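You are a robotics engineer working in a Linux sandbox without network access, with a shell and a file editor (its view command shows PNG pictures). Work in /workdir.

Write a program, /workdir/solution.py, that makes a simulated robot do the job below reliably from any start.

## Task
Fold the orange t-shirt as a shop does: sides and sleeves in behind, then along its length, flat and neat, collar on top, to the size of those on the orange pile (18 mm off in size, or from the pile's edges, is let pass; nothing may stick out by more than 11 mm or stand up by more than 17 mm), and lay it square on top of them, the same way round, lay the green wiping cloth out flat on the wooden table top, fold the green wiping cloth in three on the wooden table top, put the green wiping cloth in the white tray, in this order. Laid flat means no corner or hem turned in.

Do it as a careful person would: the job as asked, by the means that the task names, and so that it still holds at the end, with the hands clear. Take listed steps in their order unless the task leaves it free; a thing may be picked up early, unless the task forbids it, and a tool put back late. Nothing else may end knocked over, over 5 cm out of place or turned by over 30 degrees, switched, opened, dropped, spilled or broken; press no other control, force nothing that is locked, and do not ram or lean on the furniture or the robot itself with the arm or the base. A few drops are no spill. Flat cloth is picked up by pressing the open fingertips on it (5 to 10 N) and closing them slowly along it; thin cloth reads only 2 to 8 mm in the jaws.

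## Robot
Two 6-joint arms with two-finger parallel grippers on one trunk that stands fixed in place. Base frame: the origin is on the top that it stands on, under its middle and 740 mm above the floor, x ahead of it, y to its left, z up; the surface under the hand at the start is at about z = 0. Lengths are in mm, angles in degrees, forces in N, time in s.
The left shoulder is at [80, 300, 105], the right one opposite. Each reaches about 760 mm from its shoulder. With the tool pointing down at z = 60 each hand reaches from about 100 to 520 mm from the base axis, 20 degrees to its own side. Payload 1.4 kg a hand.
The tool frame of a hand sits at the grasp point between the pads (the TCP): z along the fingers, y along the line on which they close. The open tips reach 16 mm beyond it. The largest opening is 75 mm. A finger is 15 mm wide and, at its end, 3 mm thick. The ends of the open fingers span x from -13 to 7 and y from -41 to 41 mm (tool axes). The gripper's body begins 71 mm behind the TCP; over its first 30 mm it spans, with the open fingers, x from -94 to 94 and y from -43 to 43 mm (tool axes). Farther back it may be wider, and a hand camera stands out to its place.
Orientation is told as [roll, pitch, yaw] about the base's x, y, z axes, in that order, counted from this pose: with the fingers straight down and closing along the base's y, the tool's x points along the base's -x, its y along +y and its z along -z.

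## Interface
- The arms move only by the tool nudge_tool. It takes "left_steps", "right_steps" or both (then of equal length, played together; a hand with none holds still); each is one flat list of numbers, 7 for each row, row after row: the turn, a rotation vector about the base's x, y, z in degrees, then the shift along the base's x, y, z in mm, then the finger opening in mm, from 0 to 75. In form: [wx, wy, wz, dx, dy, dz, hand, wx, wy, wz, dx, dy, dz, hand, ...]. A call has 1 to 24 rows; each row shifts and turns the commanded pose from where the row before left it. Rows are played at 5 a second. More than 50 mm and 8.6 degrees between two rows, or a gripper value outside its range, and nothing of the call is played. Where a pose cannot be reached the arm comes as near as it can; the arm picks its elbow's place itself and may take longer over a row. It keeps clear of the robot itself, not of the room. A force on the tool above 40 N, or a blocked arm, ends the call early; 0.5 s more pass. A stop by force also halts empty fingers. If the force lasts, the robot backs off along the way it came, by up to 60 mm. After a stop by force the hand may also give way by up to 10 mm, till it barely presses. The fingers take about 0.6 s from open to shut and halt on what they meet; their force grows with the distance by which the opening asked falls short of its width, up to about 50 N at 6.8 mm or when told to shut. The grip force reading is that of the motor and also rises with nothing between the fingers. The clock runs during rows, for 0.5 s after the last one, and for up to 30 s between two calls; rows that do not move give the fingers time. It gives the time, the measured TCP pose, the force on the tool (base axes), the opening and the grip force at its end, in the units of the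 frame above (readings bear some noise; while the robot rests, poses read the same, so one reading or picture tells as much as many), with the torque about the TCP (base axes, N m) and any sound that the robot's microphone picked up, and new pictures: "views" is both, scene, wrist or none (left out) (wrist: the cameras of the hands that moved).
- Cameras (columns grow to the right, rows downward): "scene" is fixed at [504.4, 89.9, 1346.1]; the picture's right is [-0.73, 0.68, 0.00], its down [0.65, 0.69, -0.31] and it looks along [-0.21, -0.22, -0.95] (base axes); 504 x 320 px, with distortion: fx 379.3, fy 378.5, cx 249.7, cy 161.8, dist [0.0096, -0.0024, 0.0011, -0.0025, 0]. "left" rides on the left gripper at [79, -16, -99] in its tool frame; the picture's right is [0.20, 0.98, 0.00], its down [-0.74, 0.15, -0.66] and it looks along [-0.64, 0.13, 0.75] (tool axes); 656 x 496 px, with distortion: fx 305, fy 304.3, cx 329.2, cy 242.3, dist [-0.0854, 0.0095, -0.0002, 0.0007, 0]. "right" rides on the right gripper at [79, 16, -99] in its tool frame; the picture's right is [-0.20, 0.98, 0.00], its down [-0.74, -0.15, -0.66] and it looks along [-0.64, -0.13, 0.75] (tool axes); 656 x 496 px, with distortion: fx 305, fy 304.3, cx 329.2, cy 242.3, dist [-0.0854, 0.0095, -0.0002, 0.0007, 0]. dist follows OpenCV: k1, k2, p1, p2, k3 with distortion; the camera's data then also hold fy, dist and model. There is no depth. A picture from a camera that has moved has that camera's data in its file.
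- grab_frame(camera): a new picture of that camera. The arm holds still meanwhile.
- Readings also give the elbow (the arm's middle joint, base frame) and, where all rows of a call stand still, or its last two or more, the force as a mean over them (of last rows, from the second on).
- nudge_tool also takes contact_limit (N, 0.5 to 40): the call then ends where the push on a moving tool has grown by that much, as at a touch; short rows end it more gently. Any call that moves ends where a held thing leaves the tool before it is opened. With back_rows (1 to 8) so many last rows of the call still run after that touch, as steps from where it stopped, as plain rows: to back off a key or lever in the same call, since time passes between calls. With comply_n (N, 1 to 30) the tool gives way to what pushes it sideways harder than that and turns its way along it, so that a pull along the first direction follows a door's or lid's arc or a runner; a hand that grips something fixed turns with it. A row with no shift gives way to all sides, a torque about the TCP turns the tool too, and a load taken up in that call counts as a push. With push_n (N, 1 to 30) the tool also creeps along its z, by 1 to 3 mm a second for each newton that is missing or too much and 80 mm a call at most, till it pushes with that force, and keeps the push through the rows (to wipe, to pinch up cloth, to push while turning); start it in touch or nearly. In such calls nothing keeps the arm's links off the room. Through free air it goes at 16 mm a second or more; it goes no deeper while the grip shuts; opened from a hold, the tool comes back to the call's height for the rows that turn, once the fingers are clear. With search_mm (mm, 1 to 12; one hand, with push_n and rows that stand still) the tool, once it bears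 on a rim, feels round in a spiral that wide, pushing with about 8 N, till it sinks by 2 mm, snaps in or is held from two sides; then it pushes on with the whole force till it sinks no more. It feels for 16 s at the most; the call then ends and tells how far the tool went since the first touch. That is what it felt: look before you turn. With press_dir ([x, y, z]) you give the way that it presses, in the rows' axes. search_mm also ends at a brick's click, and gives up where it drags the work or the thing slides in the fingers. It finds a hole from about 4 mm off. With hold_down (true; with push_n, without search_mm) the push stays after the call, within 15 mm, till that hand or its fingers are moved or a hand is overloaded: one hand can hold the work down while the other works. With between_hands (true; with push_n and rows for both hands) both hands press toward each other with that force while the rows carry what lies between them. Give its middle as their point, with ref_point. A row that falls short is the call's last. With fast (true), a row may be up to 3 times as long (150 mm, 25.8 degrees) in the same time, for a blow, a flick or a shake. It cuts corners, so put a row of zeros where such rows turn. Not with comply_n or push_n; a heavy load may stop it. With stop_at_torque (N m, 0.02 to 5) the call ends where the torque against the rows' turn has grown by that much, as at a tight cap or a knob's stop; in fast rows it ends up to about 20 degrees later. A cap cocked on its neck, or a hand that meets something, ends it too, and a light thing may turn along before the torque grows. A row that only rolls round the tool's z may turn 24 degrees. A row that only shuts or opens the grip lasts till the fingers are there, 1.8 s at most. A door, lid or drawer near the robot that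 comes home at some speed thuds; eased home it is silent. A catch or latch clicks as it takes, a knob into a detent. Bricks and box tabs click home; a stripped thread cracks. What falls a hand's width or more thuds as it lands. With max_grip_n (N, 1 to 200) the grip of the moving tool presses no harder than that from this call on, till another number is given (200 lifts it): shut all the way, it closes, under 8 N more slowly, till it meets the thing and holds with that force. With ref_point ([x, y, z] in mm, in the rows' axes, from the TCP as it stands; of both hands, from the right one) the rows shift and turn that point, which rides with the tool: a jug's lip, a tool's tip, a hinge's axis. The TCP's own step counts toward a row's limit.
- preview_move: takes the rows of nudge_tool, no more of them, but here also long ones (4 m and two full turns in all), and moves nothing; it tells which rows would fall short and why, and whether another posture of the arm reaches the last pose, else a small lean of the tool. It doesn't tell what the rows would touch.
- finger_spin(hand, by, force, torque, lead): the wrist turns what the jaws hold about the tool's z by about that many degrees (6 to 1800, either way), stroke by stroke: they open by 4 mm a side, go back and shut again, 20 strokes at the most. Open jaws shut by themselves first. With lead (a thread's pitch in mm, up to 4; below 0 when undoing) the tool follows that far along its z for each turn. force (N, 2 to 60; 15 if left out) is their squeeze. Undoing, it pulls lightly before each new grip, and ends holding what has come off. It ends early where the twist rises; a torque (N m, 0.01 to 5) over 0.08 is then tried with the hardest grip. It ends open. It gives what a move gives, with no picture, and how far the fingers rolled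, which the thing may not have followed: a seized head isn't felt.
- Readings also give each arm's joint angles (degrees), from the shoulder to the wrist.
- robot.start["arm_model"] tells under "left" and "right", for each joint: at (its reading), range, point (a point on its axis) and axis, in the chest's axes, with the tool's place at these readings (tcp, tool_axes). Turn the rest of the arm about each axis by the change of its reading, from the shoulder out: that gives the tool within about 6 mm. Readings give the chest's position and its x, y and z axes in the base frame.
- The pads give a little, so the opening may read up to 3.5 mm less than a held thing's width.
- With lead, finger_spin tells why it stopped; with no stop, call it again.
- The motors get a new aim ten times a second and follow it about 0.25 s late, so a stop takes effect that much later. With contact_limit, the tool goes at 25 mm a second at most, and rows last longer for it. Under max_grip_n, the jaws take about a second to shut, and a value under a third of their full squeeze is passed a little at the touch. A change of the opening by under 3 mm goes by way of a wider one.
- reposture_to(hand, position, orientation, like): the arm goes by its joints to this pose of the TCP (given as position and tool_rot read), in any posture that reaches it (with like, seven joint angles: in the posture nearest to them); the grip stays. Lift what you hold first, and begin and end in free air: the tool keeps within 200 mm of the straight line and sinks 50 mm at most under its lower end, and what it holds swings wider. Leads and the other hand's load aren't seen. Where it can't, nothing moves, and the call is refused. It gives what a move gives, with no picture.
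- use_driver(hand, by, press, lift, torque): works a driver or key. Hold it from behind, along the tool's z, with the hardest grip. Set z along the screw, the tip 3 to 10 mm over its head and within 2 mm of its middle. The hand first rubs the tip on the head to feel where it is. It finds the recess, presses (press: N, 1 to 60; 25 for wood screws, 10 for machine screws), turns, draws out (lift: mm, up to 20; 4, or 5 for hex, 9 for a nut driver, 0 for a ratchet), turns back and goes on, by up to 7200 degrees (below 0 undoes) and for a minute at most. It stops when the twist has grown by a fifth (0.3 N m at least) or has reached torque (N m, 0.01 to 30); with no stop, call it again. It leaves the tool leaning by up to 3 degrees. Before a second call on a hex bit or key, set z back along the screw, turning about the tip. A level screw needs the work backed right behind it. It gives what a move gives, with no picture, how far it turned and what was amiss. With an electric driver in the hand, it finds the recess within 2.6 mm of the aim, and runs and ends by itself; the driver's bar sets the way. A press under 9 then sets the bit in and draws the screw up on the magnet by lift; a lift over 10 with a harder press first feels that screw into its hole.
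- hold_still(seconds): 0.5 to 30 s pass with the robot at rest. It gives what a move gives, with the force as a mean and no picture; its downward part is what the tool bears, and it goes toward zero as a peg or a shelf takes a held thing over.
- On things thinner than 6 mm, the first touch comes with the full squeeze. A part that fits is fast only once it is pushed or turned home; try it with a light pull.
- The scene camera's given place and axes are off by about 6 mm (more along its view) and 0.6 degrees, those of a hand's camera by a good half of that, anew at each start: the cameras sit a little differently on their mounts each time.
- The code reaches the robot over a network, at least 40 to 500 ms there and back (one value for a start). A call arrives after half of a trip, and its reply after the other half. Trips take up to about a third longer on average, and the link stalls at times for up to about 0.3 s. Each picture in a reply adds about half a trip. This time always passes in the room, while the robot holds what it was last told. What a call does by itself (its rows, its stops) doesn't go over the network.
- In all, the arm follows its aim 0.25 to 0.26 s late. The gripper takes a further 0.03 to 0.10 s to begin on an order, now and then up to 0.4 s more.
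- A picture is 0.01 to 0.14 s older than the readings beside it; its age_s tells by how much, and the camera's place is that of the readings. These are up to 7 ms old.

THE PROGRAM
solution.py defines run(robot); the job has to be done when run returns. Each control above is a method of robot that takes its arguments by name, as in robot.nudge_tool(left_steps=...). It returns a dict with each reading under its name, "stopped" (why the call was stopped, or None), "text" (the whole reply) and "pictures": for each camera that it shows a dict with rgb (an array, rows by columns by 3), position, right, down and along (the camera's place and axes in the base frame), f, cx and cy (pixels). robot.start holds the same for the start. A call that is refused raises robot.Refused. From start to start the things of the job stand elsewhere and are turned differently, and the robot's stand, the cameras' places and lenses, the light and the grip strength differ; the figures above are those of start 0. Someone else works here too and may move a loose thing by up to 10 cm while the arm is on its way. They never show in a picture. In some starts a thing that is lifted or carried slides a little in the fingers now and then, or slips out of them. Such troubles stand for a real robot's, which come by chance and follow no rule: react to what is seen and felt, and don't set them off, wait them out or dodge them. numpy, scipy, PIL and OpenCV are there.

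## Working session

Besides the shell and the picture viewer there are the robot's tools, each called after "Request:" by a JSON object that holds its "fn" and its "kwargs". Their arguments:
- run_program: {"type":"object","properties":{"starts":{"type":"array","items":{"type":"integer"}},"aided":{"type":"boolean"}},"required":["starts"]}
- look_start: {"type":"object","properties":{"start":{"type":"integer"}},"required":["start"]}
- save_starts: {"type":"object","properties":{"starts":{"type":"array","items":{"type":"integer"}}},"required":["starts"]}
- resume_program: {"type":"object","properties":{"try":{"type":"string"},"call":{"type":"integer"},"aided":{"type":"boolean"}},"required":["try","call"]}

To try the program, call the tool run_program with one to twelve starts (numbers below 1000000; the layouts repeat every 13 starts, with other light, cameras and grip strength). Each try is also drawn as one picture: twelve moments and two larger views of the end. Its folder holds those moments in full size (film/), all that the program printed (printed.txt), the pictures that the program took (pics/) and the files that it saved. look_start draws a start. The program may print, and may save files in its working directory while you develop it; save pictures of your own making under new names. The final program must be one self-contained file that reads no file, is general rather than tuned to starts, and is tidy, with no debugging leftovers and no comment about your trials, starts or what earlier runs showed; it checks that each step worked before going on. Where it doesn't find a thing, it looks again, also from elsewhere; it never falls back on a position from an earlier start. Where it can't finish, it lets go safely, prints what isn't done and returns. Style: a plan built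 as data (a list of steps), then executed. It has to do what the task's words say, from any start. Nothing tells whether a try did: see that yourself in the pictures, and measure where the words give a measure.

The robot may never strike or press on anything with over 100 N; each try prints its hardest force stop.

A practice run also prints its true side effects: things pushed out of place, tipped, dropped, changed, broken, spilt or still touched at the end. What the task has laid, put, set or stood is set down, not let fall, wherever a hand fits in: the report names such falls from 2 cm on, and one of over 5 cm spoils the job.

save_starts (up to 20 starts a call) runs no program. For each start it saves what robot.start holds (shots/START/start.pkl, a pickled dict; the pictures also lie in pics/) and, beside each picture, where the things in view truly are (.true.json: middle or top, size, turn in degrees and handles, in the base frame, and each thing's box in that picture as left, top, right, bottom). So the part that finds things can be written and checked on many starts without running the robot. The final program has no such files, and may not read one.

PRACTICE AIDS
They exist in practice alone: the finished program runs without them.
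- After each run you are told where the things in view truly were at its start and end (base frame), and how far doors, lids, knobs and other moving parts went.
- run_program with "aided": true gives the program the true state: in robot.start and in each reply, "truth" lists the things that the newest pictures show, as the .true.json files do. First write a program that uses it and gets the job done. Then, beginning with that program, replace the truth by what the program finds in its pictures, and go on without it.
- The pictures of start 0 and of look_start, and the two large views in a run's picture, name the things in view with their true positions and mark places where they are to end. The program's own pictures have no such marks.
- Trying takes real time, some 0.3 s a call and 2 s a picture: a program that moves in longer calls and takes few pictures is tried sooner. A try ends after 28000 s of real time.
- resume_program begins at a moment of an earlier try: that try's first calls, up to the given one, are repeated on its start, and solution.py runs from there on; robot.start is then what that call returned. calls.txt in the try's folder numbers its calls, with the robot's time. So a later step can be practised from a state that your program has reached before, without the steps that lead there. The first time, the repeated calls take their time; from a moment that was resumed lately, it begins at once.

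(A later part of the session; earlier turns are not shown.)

View /workdir/v/a.png

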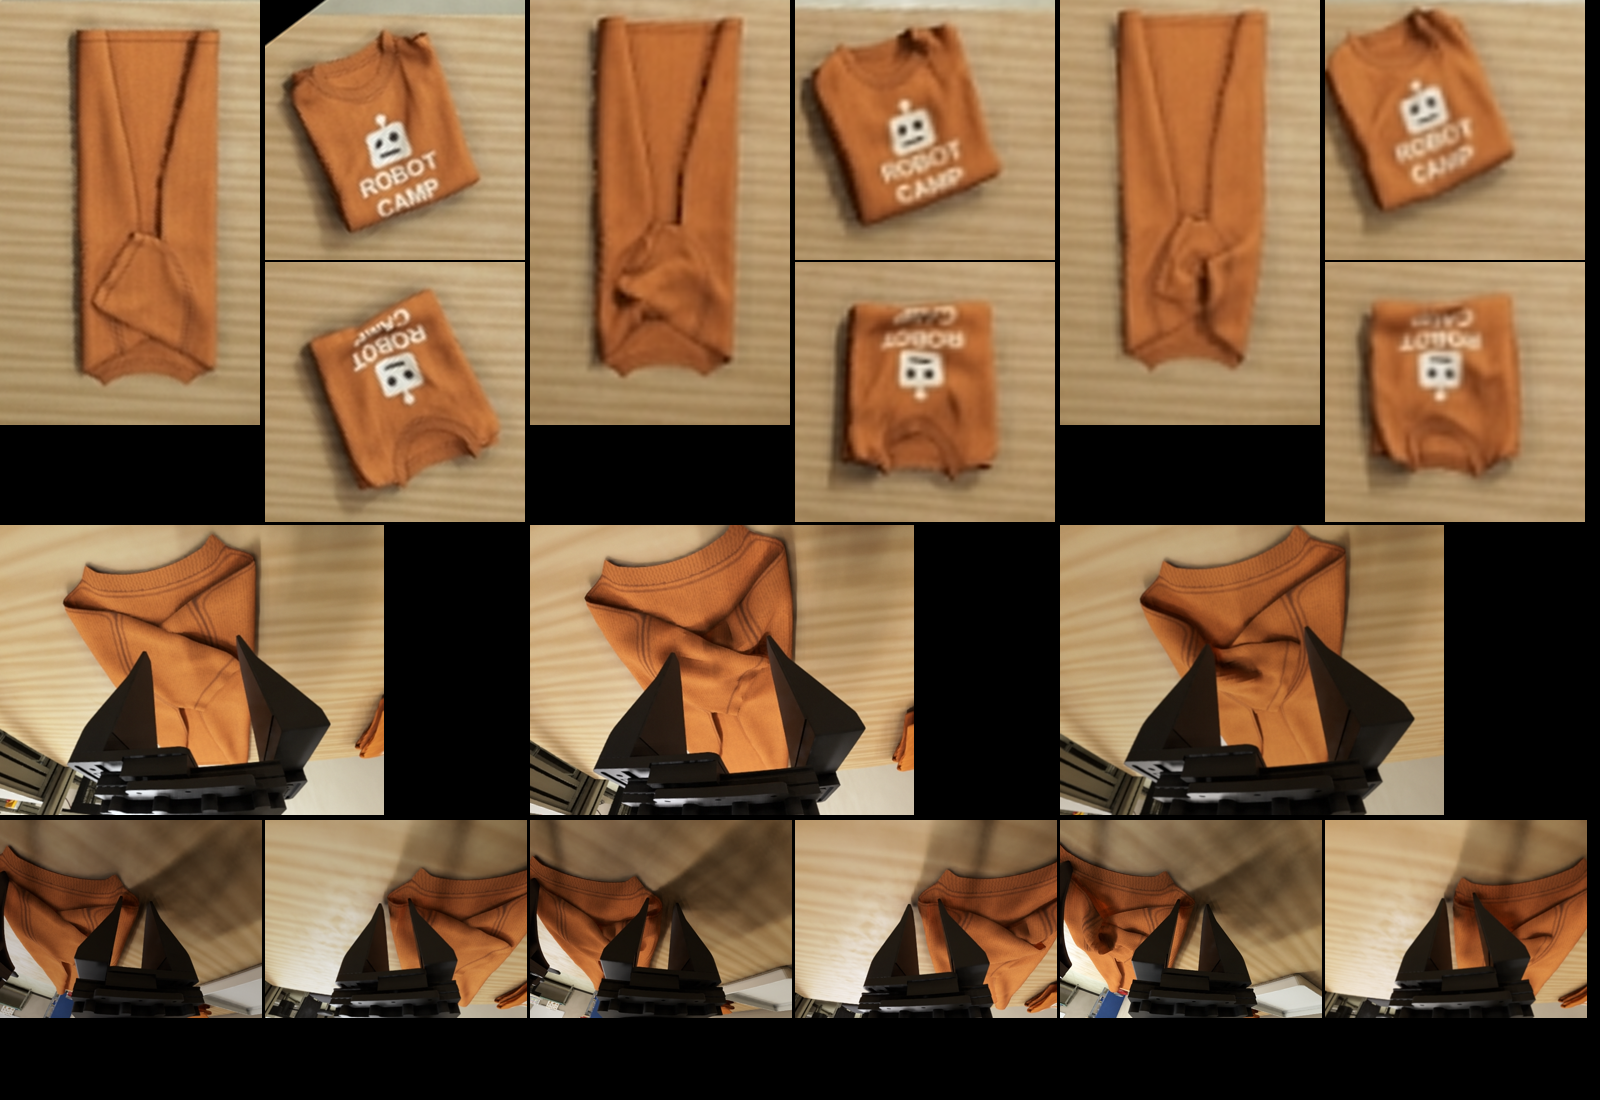

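```bash
cd /workdir; wc -l src/*.py; cat src/a_kin.py src/b_cam.py
```

```text
   162 src/a_kin.py
    61 src/b_cam.py
   197 src/c_rig.py
   257 src/d_see.py
    76 src/dev.py
    21 src/e10.py
    24 src/e11.py
    56 src/e2.py
    40 src/e3.py
    40 src/e4.py
    69 src/e5.py
    47 src/e6.py
    12 src/e7.py
    67 src/e8.py
    15 src/e9.py
   269 src/e_hand.py
   216 src/f_shirt.py
   304 src/g_green.py
    90 src/x1.py
   101 src/x2.py
  2124 total
import math

import cv2
import numpy as np
from scipy import ndimage, optimize, spatial
from scipy.spatial.transform import Rotation

SIDES = ("left", "right")
UP = np.array([0.0, 0.0, 1.0])


# ---------------------------------------------------------------- geometry

def unit(v):
    v = np.asarray(v, float)
    return v / max(np.linalg.norm(v), 1e-9)


def heading_of(v):
    return math.degrees(math.atan2(v[1], v[0]))


def along(heading):
    return np.array([math.cos(math.radians(heading)), math.sin(math.radians(heading))])


def wrap(angle, period=360.0):
    return (angle + period / 2) % period - period / 2


def at_height(xy, z):
    return np.array([xy[0], xy[1], z], float)


def turn(axis, degrees):
    return Rotation.from_rotvec(unit(axis) * math.radians(degrees)).as_matrix()


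def turn_between(a, b):
    """Rotation vector in degrees that takes the axes a to the axes b."""
    return Rotation.from_matrix(b @ a.T).as_rotvec(degrees=True)


FINGERS_DOWN = np.diag([-1.0, 1.0, -1.0])


def tool_axes(heading, lean=0.0, roll=0.0):
    """Fingers down, closing across `heading`; the tips lean toward it, and roll toward its left."""
    return turn(UP, heading) @ turn([1, 0, 0], roll) @ turn([0, 1, 0], -lean) @ FINGERS_DOWN


# -------------------------------------------------------------- kinematics

TIP = np.array([-3.0, 0.0, 16.0])


class Arm:
    """Closed-form model of one arm. Poses are those of the point between the fingertips."""

    JOINTS = (0, 1, 3, 4, 5, 6)
    STIFFNESS = np.array([80.0, 80.0, 80.0, 10.0, 10.0, 10.0])

    def __init__(self, side, start):
        model = start["arm_model"][side]
        points = np.array(model["point"]) + np.array(start["chest position"])
        axes = np.array(model["tool_axes"]).T
        self.mirror = np.diag([1.0, -1.0 if side == "left" else 1.0, 1.0])
        self.base = np.array([points[0][0], points[0][1], points[1][2]])
        self.offset = np.linalg.norm(points[1][:2] - points[0][:2])
        self.upper = np.linalg.norm(points[3] - points[1])
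        self.fore = np.linalg.norm(points[4] - points[3])
        fore = points[4] - points[3]
        self.crook = model["at"][1] + model["at"][3] - math.degrees(math.atan2(np.hypot(*fore[:2]), fore[2]))
        wrist = points[6] + axes[:, 2] * ((points[5] - points[6]) @ axes[:, 2])
        self.link = np.linalg.norm(wrist - points[4])
        tcp = np.array(model["tcp"]) + np.array(start["chest position"])
        self.hand = axes.T @ (tcp - wrist) * [1, 0, 1] + TIP
        self.limits = np.array([model["range"][j] for j in self.JOINTS], float)

    def frames(self, q):
        """Points on the six joint axes, the axes, the tip and the tool's axes."""
        a1, a2, a3, a4, a5, a6 = np.radians(q)
        out = np.array([math.cos(a1), math.sin(a1), 0.0])
        across = np.array([-math.sin(a1), math.cos(a1), 0.0])
        ray = lambda angle: math.sin(angle) * out + math.cos(angle) * UP
        shoulder = self.offset * out
        elbow = shoulder + self.upper * ray(a2)
        knuckle = elbow + self.fore * ray(a2 + a3 - math.radians(self.crook))
        wrist = knuckle + self.link * ray(a2 + a3 + a4)
        z = math.sin(a5) * ray(a2 + a3 + a4) + math.cos(a5) * across
        hinge = ray(a2 + a3 + a4 + math.pi / 2)
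        x = math.cos(a6) * hinge + math.sin(a6) * np.cross(z, hinge)
        m = self.mirror
        tool = np.column_stack([m @ x, np.cross(m @ z, m @ x), m @ z])
        points = np.array([0 * UP, shoulder, elbow, knuckle, wrist, wrist]) @ m + self.base
        axes = np.array([UP, across, across, across, hinge, z]) @ m * m[1, 1]
        return points, axes, points[4] + tool @ self.hand, tool

    def solve(self, tip, tool):
        """Joint angles for a pose, and the margin (degrees, or mm of stretch) that the first five joints have left."""
        m = self.mirror
        wrist = m @ (tip - tool @ self.hand - self.base)
        x, z = m @ tool[:, 0], m @ tool[:, 2]
        a1 = math.atan2(wrist[1], wrist[0])
        out = np.array([math.cos(a1), math.sin(a1), 0.0])
        across = np.array([-math.sin(a1), math.cos(a1), 0.0])
        pitch = math.atan2(z @ out, z[2]) % (2 * math.pi)
        a5 = math.acos(np.clip(z @ across, -1, 1))
        hinge = math.cos(pitch) * out - math.sin(pitch) * UP
        a6 = math.atan2(x @ np.cross(z, hinge), x @ hinge)
        r = wrist @ out - self.link * math.sin(pitch) - self.offset
        h = wrist[2] - self.link * math.cos(pitch)
        span = math.hypot(r, h)
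        bend = math.acos(np.clip((span ** 2 - self.upper ** 2 - self.fore ** 2) / (2 * self.upper * self.fore), -1, 1))
        a2 = math.atan2(r, h) - math.atan2(self.fore * math.sin(bend), self.upper + self.fore * math.cos(bend))
        a3 = bend + math.radians(self.crook)
        q = np.degrees([a1, a2, a3, pitch - a2 - a3, a5, a6])
        room = np.minimum(q - self.limits[:, 0], self.limits[:, 1] - q)
        return q, min(room[:5].min(), self.upper + self.fore - span)

    def jacobian(self, q):
        points, axes, tip, _ = self.frames(q)
        return np.vstack([np.cross(axes, tip - points).T / 1000, axes.T])

    def pushing(self, tip, tool, force):
        """The pose to command so that the soft joints, held at the given pose, push with `force`."""
        q, _ = self.solve(tip, tool)
        torque = self.jacobian(q)[:3].T @ force
        return self.frames(q + np.degrees(torque / self.STIFFNESS))[2:]

    def easy_lean(self, tip, heading, roll=0.0, least=0.0, most=90.0, margin=8.0):
        """The smallest lean from `least` on at which the pose is reached with a margin, else the best one."""
        leans = np.arange(least, most + 0.1, 2.0)
        margins = np.array([self.solve(tip, tool_axes(heading, lean, roll))[1] for lean in leans])
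        return leans[np.argmax(np.minimum(margins, margin))]

    def eased(self, tip, tool, margin=6.0):
        """The tool's axes, tilted away from the shoulder no more than the arm needs to get there."""
        course, best, most = self.outward(tip - tool @ self.hand), tool, -math.inf
        for tilt in np.arange(0, 91, 1.5):
            tilted = turn(at_height(along(course - 90), 0), tilt) @ tool
            if tilt and (tip - tilted @ self.hand - self.base)[:2] @ along(course) < 60:
                break
            room = self.solve(tip, tilted)[1]
            if room >= margin:
                return tilted
            if room > most:
                best, most = tilted, room
        return best

    def nearest(self, tip, tool, margin=2.5):
        """The pose itself if it is within reach, else one close to it that is."""
        tool = self.eased(tip, tool, margin)
        q, room = self.solve(tip, tool)
        low, high = self.limits[:, 0] + margin, self.limits[:, 1] - margin
        if room >= margin and low[5] <= q[5] <= high[5]:
            return tip, tool
        low[2] = self.crook + 11
        return self.frames(np.clip(q, low, high))[2:]

    def outward(self, point):
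        return heading_of(np.asarray(point)[:2] - self.base[:2])


# ----------------------------------------------------------------- cameras

class Camera:
    """One picture with the place and lens of the camera that took it."""

    def __init__(self, picture):
        self.rgb = np.ascontiguousarray(np.asarray(picture["rgb"], np.uint8))
        self.position = np.array(picture["position"], float)
        axes = np.column_stack([picture["right"], picture["down"], picture["along"]])
        self.axes = Rotation.from_matrix(axes).as_matrix()
        self.focal = np.array([picture["f"], picture.get("fy", picture["f"])], float)
        self.centre = np.array([picture["cx"], picture["cy"]], float)
        self.dist = np.array(picture.get("dist", np.zeros(5)), float)

    def project(self, points):
        """Pixels of base-frame points; far outside the picture for points out of view."""
        local = (np.asarray(points, float) - self.position) @ self.axes
        depth = local[..., 2]
        x, y = (local[..., k] / np.maximum(depth, 1.0) for k in (0, 1))
        r2 = x * x + y * y
        k1, k2, p1, p2, k3 = self.dist
        gain = 1 + r2 * (k1 + r2 * (k2 + r2 * k3))
        bent = np.stack([x * gain + 2 * p1 * x * y + p2 * (r2 + 2 * x * x),
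                         y * gain + p1 * (r2 + 2 * y * y) + 2 * p2 * x * y], -1)
        return np.where(((depth > 1) & (r2 < 4))[..., None], bent * self.focal + self.centre, -1e4)

    def rays(self, pixels):
        lens = np.array([[self.focal[0], 0, self.centre[0]], [0, self.focal[1], self.centre[1]], [0, 0, 1]])
        flat = cv2.undistortPoints(np.asarray(pixels, float).reshape(-1, 1, 2), lens, self.dist).reshape(-1, 2)
        return np.column_stack([flat, np.ones(len(flat))]) @ self.axes.T

    def on_level(self, pixels, z=0.0):
        rays = self.rays(pixels)
        return (self.position + rays * ((z - self.position[2]) / rays[:, 2:]))[:, :2]


class Grid:
    """A map of a level: the picture's top is far from the robot, its left is the robot's left."""

    def __init__(self, x_range, y_range, cell):
        self.top, self.left, self.cell = x_range[1], y_range[1], cell
        self.shape = (int((x_range[1] - x_range[0]) / cell), int((y_range[1] - y_range[0]) / cell))

    def to_base(self, cols_rows):
        cols_rows = np.asarray(cols_rows, float)
        return np.stack([self.top - cols_rows[..., 1] * self.cell, self.left - cols_rows[..., 0] * self.cell], -1)

    def to_cells(self, xy):
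        xy = np.asarray(xy, float)
        return np.stack([self.left - xy[..., 1], self.top - xy[..., 0]], -1) / self.cell

    def points(self):
        return self.to_base(np.stack(np.meshgrid(np.arange(self.shape[1]), np.arange(self.shape[0])), -1))

    def draw(self, camera, image, z=0.0, interpolation=cv2.INTER_LINEAR):
        """What `image` (aligned with the camera's picture) shows on the level z."""
        xy = self.points()
        pixels = camera.project(np.dstack([xy, np.full(self.shape, float(z))])).astype(np.float32)
        return cv2.remap(image, pixels[..., 0], pixels[..., 1], interpolation)
```

```bash
cd /workdir; cat src/c_rig.py
```

```text
# ------------------------------------------------------------------ motion

HULL = np.array([(x, y, z) for x in (-42, 16) for y in (-52, 0, 52) for z in (-71, -101)]
                + [(x, y, z) for x in (60, 96) for y in (-36, 0, 36) for z in (-82, -120)], float)


class Pose:
    def __init__(self, tip, tool, opening=None):
        self.tip, self.tool, self.opening = np.array(tip, float), np.array(tool, float), opening

    @property
    def tcp(self):
        return self.tip - self.tool @ TIP

    def shifted(self, by, opening=None):
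        return Pose(self.tip + by, self.tool, self.opening if opening is None else opening)

    def toward(self, other, share):
        spin = Rotation.from_rotvec(turn_between(self.tool, other.tool) * share, degrees=True).as_matrix()
        return Pose(self.tip + (other.tip - self.tip) * share, spin @ self.tool,
                    self.opening + (other.opening - self.opening) * share)


class Offsets:
    """How far the scene camera's map lies from each hand's readings, learnt from the hand cameras.

    A Gaussian process: both hands share the scene camera's error, and each adds its own.
    """

    MIDDLE = np.array([400.0, -200.0])

    def __init__(self):
        self.samples = []

    def add(self, side, xy, shift):
        self.samples.append((side, np.array(xy), np.array(shift)))

    def covariance(self, side_a, a, side_b, b):
        linear = 0.018 ** 2 * ((a - self.MIDDLE) @ (b - self.MIDDLE))
        own = 5 ** 2 + linear + 3 ** 2 * math.exp(-np.sum((a - b) ** 2) / (2 * 150 ** 2))
        return 12 ** 2 + linear + (side_a == side_b) * own

    def at(self, side, xy):
        """The shift from reading to map there, and how unsure it is."""
        if not self.samples:
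            return np.zeros(2), 18.0
        xy = np.array(xy[:2], float)
        known = np.array([[self.covariance(*a[:2], *b[:2]) for b in self.samples] for a in self.samples])
        link = np.array([self.covariance(side, xy, *a[:2]) for a in self.samples])
        weights = np.linalg.solve(known + 9 * np.eye(len(link)), link)
        doubt = max(self.covariance(side, xy, side, xy) - weights @ link, 0)
        return weights @ np.array([a[2] for a in self.samples]), math.sqrt(doubt + 25)

    def to_arm(self, side, xy):
        return np.array(xy[:2]) - self.at(side, xy)[0]


PARKED = {"left": 0.0, "right": -85.0}


class Rig:
    """Both arms: keeps the commanded poses and turns paths into rows."""

    def __init__(self, robot):
        self.robot, self.reply = robot, dict(robot.start)
        self.arms = {side: Arm(side, robot.start) for side in SIDES}
        self.aim = {side: self.read(side) for side in SIDES}
        self.adrift = set()
        self.offsets = Offsets()
        self.obstacles = {}

    def read(self, side):
        tool = Rotation.from_euler("xyz", self.reply[side + "_tool_rot"], degrees=True).as_matrix() @ FINGERS_DOWN
        tip = np.array(self.reply[side + "_position"]) + tool @ TIP
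        return Pose(tip, tool, float(np.clip(self.reply[side + "_grip_width"], 0, 75)))

    def rows_along(self, paths, speed, grip_speed):
        """One pose a row for each hand; the hands pass their waypoints together."""
        def between(starts, goals, shift, spin, opening):
            count = max(max(np.linalg.norm(goal.tcp - starts[side].tcp) / shift, abs(goal.opening - starts[side].opening) / opening,
                            np.linalg.norm(turn_between(starts[side].tool, goal.tool)) / spin, 1) for side, goal in goals.items())
            count = math.ceil(count - 1e-6)
            return [{side: starts[side].toward(goal, (n + 1) / count) for side, goal in goals.items()} for n in range(count)]

        last = {side: self.aim[side] for side in paths}
        rows = [last]
        for k in range(max(map(len, paths.values()))):
            goals = {side: path[min(k, len(path) - 1)] for side, path in paths.items()}
            goals = {side: Pose(goal.tip, goal.tool, last[side].opening if goal.opening is None else goal.opening)
                     for side, goal in goals.items()}
            for row in between(last, goals, min(speed / 5, 120), np.clip(speed / 25, 8, 20), grip_speed / 5):
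                reached = {side: Pose(*self.arms[side].nearest(pose.tip, pose.tool), pose.opening) for side, pose in row.items()}
                rows += between(rows[-1], reached, 145, 25, 80)
            last = goals
        return {side: [row[side] for row in rows[1:]] for side in paths}

    def move(self, paths, speed=200.0, grip_speed=150.0, **options):
        """Plays the waypoints of one hand or both. Tells why it stopped early, else None."""
        rows = self.rows_along(paths, speed, grip_speed)
        count = len(next(iter(rows.values())))
        for first in range(0, count, 24):
            steps = {}
            for side in rows:
                poses = [self.aim[side]] + rows[side][first:first + 24]
                steps[side + "_steps"] = [[*turn_between(a.tool, b.tool), *(b.tcp - a.tcp), min(max(b.opening, 0), 75)]
                                          for a, b in zip(poses, poses[1:])]
                self.aim[side] = poses[-1]
            table = np.vstack(list(steps.values()))
            extra = dict(options)
            if np.linalg.norm(table[:, :3], axis=1).max() > 8.5 or np.linalg.norm(table[:, 3:6], axis=1).max() > 49.5:
                extra["fast"] = True
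            self.reply = self.robot.nudge_tool(**{k: [float(v) for row in t for v in row] for k, t in steps.items()}, **extra)
            short = [line for line in self.reply["text"].splitlines() if "out of reach" in line]
            if self.reply["stopped"] or short:
                for side in rows:
                    here = self.read(side)
                    self.aim[side] = Pose(here.tip, here.tool, self.aim[side].opening)
                self.adrift |= set(rows)
                return self.reply["stopped"] or short[0]
        return None

    def pose(self, side, xy, z, heading=None, opening=None, lean=0.0, roll=0.0):
        """A pose with the fingers as steep as the arm allows, but leaning by at least `lean`."""
        arm, tip = self.arms[side], at_height(xy, z)
        heading = arm.outward(tip) if heading is None else heading
        return Pose(tip, tool_axes(heading, arm.easy_lean(tip, heading, roll, lean), roll), opening)

    def headroom(self, side, pose):
        """How far the gripper's body and camera are above the table and the obstacles, which are blocks with their heights."""
        hull = pose.tcp + HULL @ pose.tool.T
        xy, floor = hull[:, :2] + self.offsets.at(side, pose.tip)[0], np.zeros(len(hull))
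        for block, top in self.obstacles.items():
            gap = (np.abs(block.frame.local(xy)) - [block.length / 2, block.width / 2]).max(axis=1)
            floor = np.maximum(floor, top - 2.5 * np.maximum(gap - 6, 0))
        return (hull[:, 2] - floor).min()

    def tilted(self, side, xy, z, tool, opening=None):
        """A pose with the given axes, tilted as far as its reach demands and raised as far as obstacles do."""
        tip = at_height(xy, z)
        pose = Pose(tip, self.arms[side].eased(tip, tool), opening)
        return pose.shifted(max(14 - self.headroom(side, pose), 0) * UP)

    def contact(self, side, xy):
        """What the tip's height reads when it touches the table; the arm sags as it stretches."""
        return 2 + 6 * (np.linalg.norm(np.asarray(xy)[:2] - self.arms[side].base[:2]) / 600) ** 2

    def pressing(self, side, pose, newtons):
        return Pose(*self.arms[side].pushing(pose.tip, pose.tool, -newtons * UP), pose.opening)

    def by_joints(self, side, start, goal, count):
        """Waypoints from one pose to another, straight in the joints, which keeps them within reach."""
        arm = self.arms[side]
        q0, q1 = arm.solve(start.tip, start.tool)[0], arm.solve(goal.tip, goal.tool)[0]
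        return [Pose(*arm.frames(q0 + (q1 - q0) * (k + 1) / count)[2:], goal.opening) for k in range(count)]

    def travel(self, goals, **options):
        """Free moves from poses above the work to others."""
        count = 1
        for side, goal in goals.items():
            arm, start = self.arms[side], self.aim[side]
            swing = np.abs(arm.solve(goal.tip, goal.tool)[0] - arm.solve(start.tip, start.tool)[0]).max()
            count = max(count, math.ceil(np.linalg.norm(goal.tip - start.tip) / 80), math.ceil(swing / 16))
        paths = {side: self.by_joints(side, self.aim[side], goal, count) for side, goal in goals.items()}
        return self.move(paths, speed=600, grip_speed=400, **options)

    def park(self, headings=PARKED):
        """Draws the arms back from the table's middle, out of the scene camera's way."""
        goals = {side: self.pose(side, self.arms[side].base[:2] + 200 * along(heading), 200) for side, heading in headings.items()}
        goals = {side: goal for side, goal in goals.items() if np.linalg.norm(goal.tip - self.aim[side].tip) > 1}
        if goals:
            self.travel(goals)
        for side in self.adrift & set(goals):
            goal = goals[side]
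            joints = np.insert(self.arms[side].solve(goal.tip, goal.tool)[0], 2, 0.0)
            angles = Rotation.from_matrix(goal.tool @ FINGERS_DOWN).as_euler("xyz", degrees=True)
            self.reply = self.robot.reposture_to(hand=side, position=goal.tcp.tolist(), orientation=angles.tolist(),
                                                 like=joints.tolist())
            self.aim[side] = Pose(goal.tip, goal.tool, self.aim[side].opening)
            self.adrift.discard(side)

    def skeleton(self, side, pose):
        """Points along an arm's middle line, and on to its hand camera."""
        arm = self.arms[side]
        joints = arm.frames(arm.solve(pose.tip, pose.tool)[0])[0]
        chain = [*joints[1:5], pose.tip - 70 * pose.tool[:, 2], pose.tcp + pose.tool @ [70, 0, -100]]
        return np.vstack([np.linspace(a, b, 6) for a, b in zip(chain, chain[1:])])

    def look(self, name):
        picture = Picture(self.robot.grab_frame(camera=name)["pictures"][name])
        if name in SIDES:
            picture.hide_gripper(self.read(name))
        else:
            for side in SIDES:
                picture.hide_arm(self.skeleton(side, self.read(side)))
        return picture
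```

```bash
cd /workdir; cat src/d_see.py
```

```text
# ------------------------------------------------------------------ seeing

TABLE = Grid((-80, 820), (-820, 480), 2.0)
CLOTH_Z = 3.0
FINGER = [(x, y, z) for z, xs, ys in ((16, (4, -10), (0, 3)), (-55, (16, -42), (0, 26)), (-72, (16, -42), (0, 26)))
          for x in xs for y in ys]
GRIPPER_BODY = [(x, y, z) for x in (-40, 15) for y in (-52, 52) for z in (-72, -100)]


class Picture(Camera):
    """A camera's picture with its colours sorted: a score above zero means cloth of that colour."""

    def __init__(self, picture):
        super().__init__(picture)
        smooth = cv2.GaussianBlur(self.rgb.astype(np.float32), (0, 0), 0.6)
        logs = np.log(smooth + 6)
        self.bright = smooth.max(axis=2)
        self.red, self.yellow = logs[..., 0] - logs[..., 1], logs[..., 1] - logs[..., 2]
        warm = self.red[(self.bright > 70) & (self.yellow > 0.2) & (self.red > 0.05)]
        split = 0.38
        for _ in range(4):
            low, high = warm[warm < split], warm[warm >= split]
            if min(len(low), len(high)) > 500:
                split = float(np.clip((np.median(low) + np.median(high)) / 2, 0.32, 0.44))
        self.score = {"orange": np.minimum(self.red - split, self.yellow - 0.25), "green": -0.2 - self.red}
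        self.wood = (self.red > -0.2) & (self.red < split) & (self.yellow > 0.1) & (self.bright > 55)
        tone = np.median((self.red + self.yellow)[self.wood & (self.yellow > 0.22)]) if self.wood.any() else 0.5
        self.score["white"] = np.minimum(np.minimum(0.6 * tone - self.red - self.yellow, self.red + 0.2), self.bright / 80 - 1)
        self.hidden = np.zeros(self.wood.shape, np.uint8)

    def hide_gripper(self, pose):
        """Marks what the fingers and the gripper's body cover in a hand camera's picture."""
        parts = [[(x, sign * (pose.opening / 2 + y), z) for x, y, z in FINGER] for sign in (1, -1)] + [GRIPPER_BODY]
        for part in parts:
            pixels = self.project(pose.tcp + np.array(part) @ pose.tool.T)
            cv2.fillConvexPoly(self.hidden, cv2.convexHull(pixels[pixels[:, 0] > -5000].astype(np.int32)), 1)
        self.hidden = cv2.dilate(self.hidden, disc(14))

    def hide_arm(self, skeleton):
        radii = 55 * self.focal[0] / np.linalg.norm(skeleton - self.position, axis=1)
        for pixel, radius in zip(self.project(skeleton), radii):
            cv2.circle(self.hidden, (int(pixel[0]), int(pixel[1])), int(radius), 1, -1)

    def mapped(self, mask, level):
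        """A mask of the picture on the table map, without what the robot hides."""
        return TABLE.draw(self, (mask & (self.hidden == 0)).astype(np.uint8), level, cv2.INTER_NEAREST) > 0

    def patches(self, colour, level, least_area):
        """The areas of that colour on the table map, largest first."""
        mask = (TABLE.draw(self, self.score[colour], level) > 0).astype(np.uint8)
        labels, _ = ndimage.label(cv2.morphologyEx(mask, cv2.MORPH_OPEN, disc(1)))
        areas = np.bincount(labels.ravel())[1:] * TABLE.cell ** 2
        return [Patch(labels == k + 1, colour, level) for k in np.argsort(-areas) if areas[k] >= least_area]

    def edge_pixels(self, colour):
        """Pixels where cloth of that colour borders on bare wood."""
        cloth = cv2.morphologyEx((self.score[colour] > 0).astype(np.uint8), cv2.MORPH_OPEN, disc(2))
        wood = cv2.morphologyEx((self.wood & (cloth == 0)).astype(np.uint8), cv2.MORPH_OPEN, disc(2))
        dark = cv2.dilate((self.bright < 40).astype(np.uint8), disc(5))
        rim = (cloth > cv2.erode(cloth, disc(1))) & (cv2.dilate(wood, disc(3)) > 0) & (dark == 0) & (self.hidden == 0)
        rows, cols = np.nonzero(rim)
        return np.column_stack([cols, rows]).astype(float)


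def disc(radius):
    return cv2.getStructuringElement(cv2.MORPH_ELLIPSE, (2 * radius + 1, 2 * radius + 1))


class Patch:
    """A connected area on the table map."""

    pose = doubt = np.zeros(0)

    def __init__(self, mask, colour, level, grid=TABLE):
        self.mask, self.colour, self.level, self.grid = ndimage.binary_fill_holes(mask), colour, level, grid
        rows, cols = np.nonzero(self.mask)
        self.points = grid.to_base(np.column_stack([cols, rows]))
        self.area = len(rows) * grid.cell ** 2
        self.centre = self.points.mean(axis=0)
        inside = self.mask.astype(np.uint8)
        contour = max(cv2.findContours(inside, cv2.RETR_EXTERNAL, cv2.CHAIN_APPROX_NONE)[0], key=len)
        self.outline = grid.to_base(contour[:, 0])
        inner, outer = (cv2.distanceTransform(m, cv2.DIST_L2, cv2.DIST_MASK_PRECISE) for m in (inside, 1 - inside))
        self.field = cv2.GaussianBlur(np.where(self.mask, 0.5 - inner, outer - 0.5).astype(float), (0, 0), 1.0) * grid.cell

    def distance(self, xy, eye=None, pose=None):
        """How far points lie outside the patch; below zero inside."""
        cells = self.grid.to_cells(np.reshape(xy, (-1, 2)))
        return ndimage.map_coordinates(self.field, [cells[:, 1], cells[:, 0]], order=1, mode="nearest")


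class Frame:
    """A place and a heading on the table: u runs along the heading, v to its left."""

    def __init__(self, origin, heading):
        self.origin, self.heading = np.array(origin, float), wrap(heading)
        self.axes = np.array([along(heading), along(heading + 90)])

    def local(self, xy):
        return (np.asarray(xy) - self.origin) @ self.axes.T

    def place(self, u, v):
        return self.origin + np.array([u, v]) @ self.axes


def fit_line(points):
    """Offset and slope of v over u through the points, heeding outliers little."""
    u, v = np.asarray(points, float).T
    weights = np.ones(len(u))
    for _ in range(6):
        slope, offset = np.polyfit(u, v, 1, w=weights)
        weights = 1 / np.sqrt(1 + ((v - offset - slope * u) / 3) ** 2)
    return offset, slope


def box_frame(patch, heading):
    """The middle and axis of a roughly oblong patch, within 45 degrees of `heading`, its length and its width."""
    centre, _, angle = cv2.minAreaRect(patch.outline.astype(np.float32))
    frame = Frame(centre, heading + wrap(angle - heading, 90))
    for _ in range(2):
        local = frame.local(patch.outline)
        low, high = local[:, 0].min(), local[:, 0].max()
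        inset = min(35, (high - low) / 4)
        sides = local[(local[:, 0] > low + inset) & (local[:, 0] < high - inset)]
        left, right = fit_line(sides[sides[:, 1] > 0]), fit_line(sides[sides[:, 1] < 0])
        frame = Frame(frame.place((low + high) / 2, (left[0] + right[0]) / 2),
                      frame.heading + math.degrees((left[1] + right[1]) / 2))
    return frame, np.ptp(frame.local(patch.outline)[:, 0]), left[0] - right[0]


class Block:
    """An upright prism on the table whose outline is known and whose pose (x, y, heading) is sought."""

    doubt = np.array([25.0, 25.0, 8.0])

    def __init__(self, colour, half_outline, foot, level):
        half = np.array(half_outline, float)
        self.colour, self.foot, self.level = colour, foot, level
        self.shape, self.pose = np.vstack([half, half[::-1] * [1, -1]]), None
        self.length, self.width = np.ptp(self.shape, axis=0)

    @property
    def frame(self):
        return Frame(self.pose[:2], self.pose[2])

    def distance(self, xy, eye, pose):
        """How far points on the top's level lie outside the prism as it looks from the eye."""
        frame = Frame(pose[:2], pose[2])
        eye_xy = frame.local(eye[:2])
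        foot = eye_xy + (self.shape - eye_xy) * (eye[2] - self.level) / (eye[2] - self.foot)
        sides = spatial.ConvexHull(np.vstack([self.shape, foot])).equations
        return (frame.local(xy) @ sides[:, :2].T + sides[:, 2]).max(axis=1)

    def search(self, inside, outside, headings):
        """Takes the pose that best agrees with two masks of the table map; gives the share of it that was seen."""
        evidence = (inside.astype(np.float32) - outside)[::2, ::2]
        reach = int(np.linalg.norm(self.shape, axis=1).max() / (2 * TABLE.cell)) + 10
        best = -math.inf
        for heading in headings:
            cells = reach - (self.shape @ Frame((0, 0), heading).axes)[:, ::-1] / (2 * TABLE.cell)
            body = cv2.fillPoly(np.zeros((2 * reach + 1,) * 2, np.uint8), [np.round(cells).astype(np.int32)], 1)
            ring = cv2.dilate(body, disc(4)) - body
            votes = cv2.filter2D(evidence, -1, body - 0.5 * ring.astype(np.float32), borderType=cv2.BORDER_CONSTANT)
            row, col = np.unravel_index(np.argmax(votes), votes.shape)
            if votes[row, col] / body.sum() > best:
                best, self.pose = votes[row, col] / body.sum(), np.array([*TABLE.to_base([2 * col, 2 * row]), heading])
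        return best


class Sighting:
    """The edges of one colour in a picture, as rays from a camera whose pose is only roughly known.

    Its error is a shift and a turn about `pivot`. The shift takes a hand's readings to the map.
    """

    def __init__(self, picture, colour, pivot=None, shift=(0, 0), spread=0.0, sag=0.0):
        pixels = picture.edge_pixels(colour)
        self.rays = picture.rays(pixels) if len(pixels) else np.zeros((0, 3))
        self.position, self.spread, self.fit = picture.position, spread, 0.0
        self.pivot = picture.position if pivot is None else pivot
        self.error = np.array([*shift, -sag, 0, 0, 0], float)
        self.doubt = np.full(6, 1e-3) if pivot is None else np.array([spread, spread, 2.0, 0.7, 0.7, 2.0])

    @property
    def shift(self):
        return self.error[:2]

    def cast(self, level, error=None, chosen=slice(None)):
        """Where the rays meet a level, and the eye that they come from."""
        error = self.error if error is None else error
        spin = Rotation.from_rotvec(error[3:], degrees=True).as_matrix()
        eye, rays = self.pivot + error[:3] + spin @ (self.position - self.pivot), self.rays[chosen] @ spin.T
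        return (eye + rays * ((level - eye[2]) / np.minimum(rays[:, 2:], -0.05)))[:, :2], eye


def align(thing, sightings):
    """Fits sightings to a patch or a block; a block's pose is fitted with them. Sets each one's share that fits."""
    parts = []
    for sighting in sightings:
        points, eye = sighting.cast(thing.level)
        if len(points) >= 30:
            by_hand = sighting.spread > 0
            far = np.linalg.norm(points - sighting.pivot[:2], axis=1) * by_hand
            gate = 25 + 1.5 * sighting.spread + 0.1 * far
            chosen = np.nonzero((far < 260) & (np.abs(thing.distance(points, eye, thing.pose)) < gate))[0]
            if len(chosen) >= 30:
                chosen = chosen[::max(1, len(chosen) // 300)]
                parts.append((sighting, chosen, 1.5 + far[chosen] / 100 + 1.5 * (not by_hand)))
    if not parts:
        return

    def gaps(values, k):
        sighting, chosen, noise = parts[k]
        return thing.distance(*sighting.cast(thing.level, values[6 * k:6 * k + 6], chosen), values[6 * len(parts):]) / noise

    def misfit(values, reach):
        every = [gaps(values, k) for k in range(len(parts))]
        softened = [math.sqrt(40 / len(e)) * np.sign(e) * reach * np.sqrt(np.log1p((e / reach) ** 2)) for e in every]
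        return np.concatenate(softened + [(values - prior) / doubt])

    values = prior = np.concatenate([part[0].error for part in parts] + [thing.pose])
    doubt = np.concatenate([part[0].doubt for part in parts] + [thing.doubt])
    for reach in (8.0, 3.0, 1.5):
        values = optimize.least_squares(misfit, values, x_scale=doubt, max_nfev=20, args=(reach,)).x
    for k, (sighting, _, _) in enumerate(parts):
        sighting.error, sighting.fit = values[6 * k:6 * k + 6], float(np.mean(np.abs(gaps(values, k)) < 2))
    thing.pose = values[6 * len(parts):]


def shirt_frame(patch):
    """The mirror axis of a spread shirt, from the top of its shoulders toward its hem, and its misfit."""
    outline = patch.outline[::3]

    def misfit(v):
        frame = Frame(patch.centre + v[1] * along(v[0] + 90), v[0])
        return patch.distance(frame.origin + (frame.local(outline) * [1, -1]) @ frame.axes)

    start = min(np.arange(0, 180, 3.0), key=lambda heading: np.abs(misfit([heading, 0])).mean())
    fit = optimize.least_squares(misfit, [start, 0.0], loss="soft_l1", f_scale=3).x
    frame = Frame(patch.centre + fit[1] * along(fit[0] + 90), fit[0])
    local = frame.local(patch.outline)
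    if local[np.argmax(np.abs(local[:, 1])), 0] > 0:
        frame = Frame(frame.origin, frame.heading + 180)
    top = frame.local(patch.outline)[:, 0].min()
    return Frame(frame.place(top, 0), frame.heading), float(np.abs(misfit(fit)).mean())


def cuff_of(patch, frame, sign):
    """The outer tip and the lower corner of the sleeve on the side `sign` of the frame."""
    local = frame.local(patch.outline) * [1, sign]
    length = local[:, 0].max()
    body = np.median(local[(local[:, 0] > 0.6 * length) & (local[:, 0] < 0.9 * length) & (local[:, 1] > 0), 1])
    sleeve = local[local[:, 1] > body + 20]
    tip, corner = sleeve[np.argmax(sleeve[:, 1])], sleeve[np.argmax(sleeve @ [1, 0.4])]
    return frame.place(*(tip * [1, sign])), frame.place(*(corner * [1, sign]))
```

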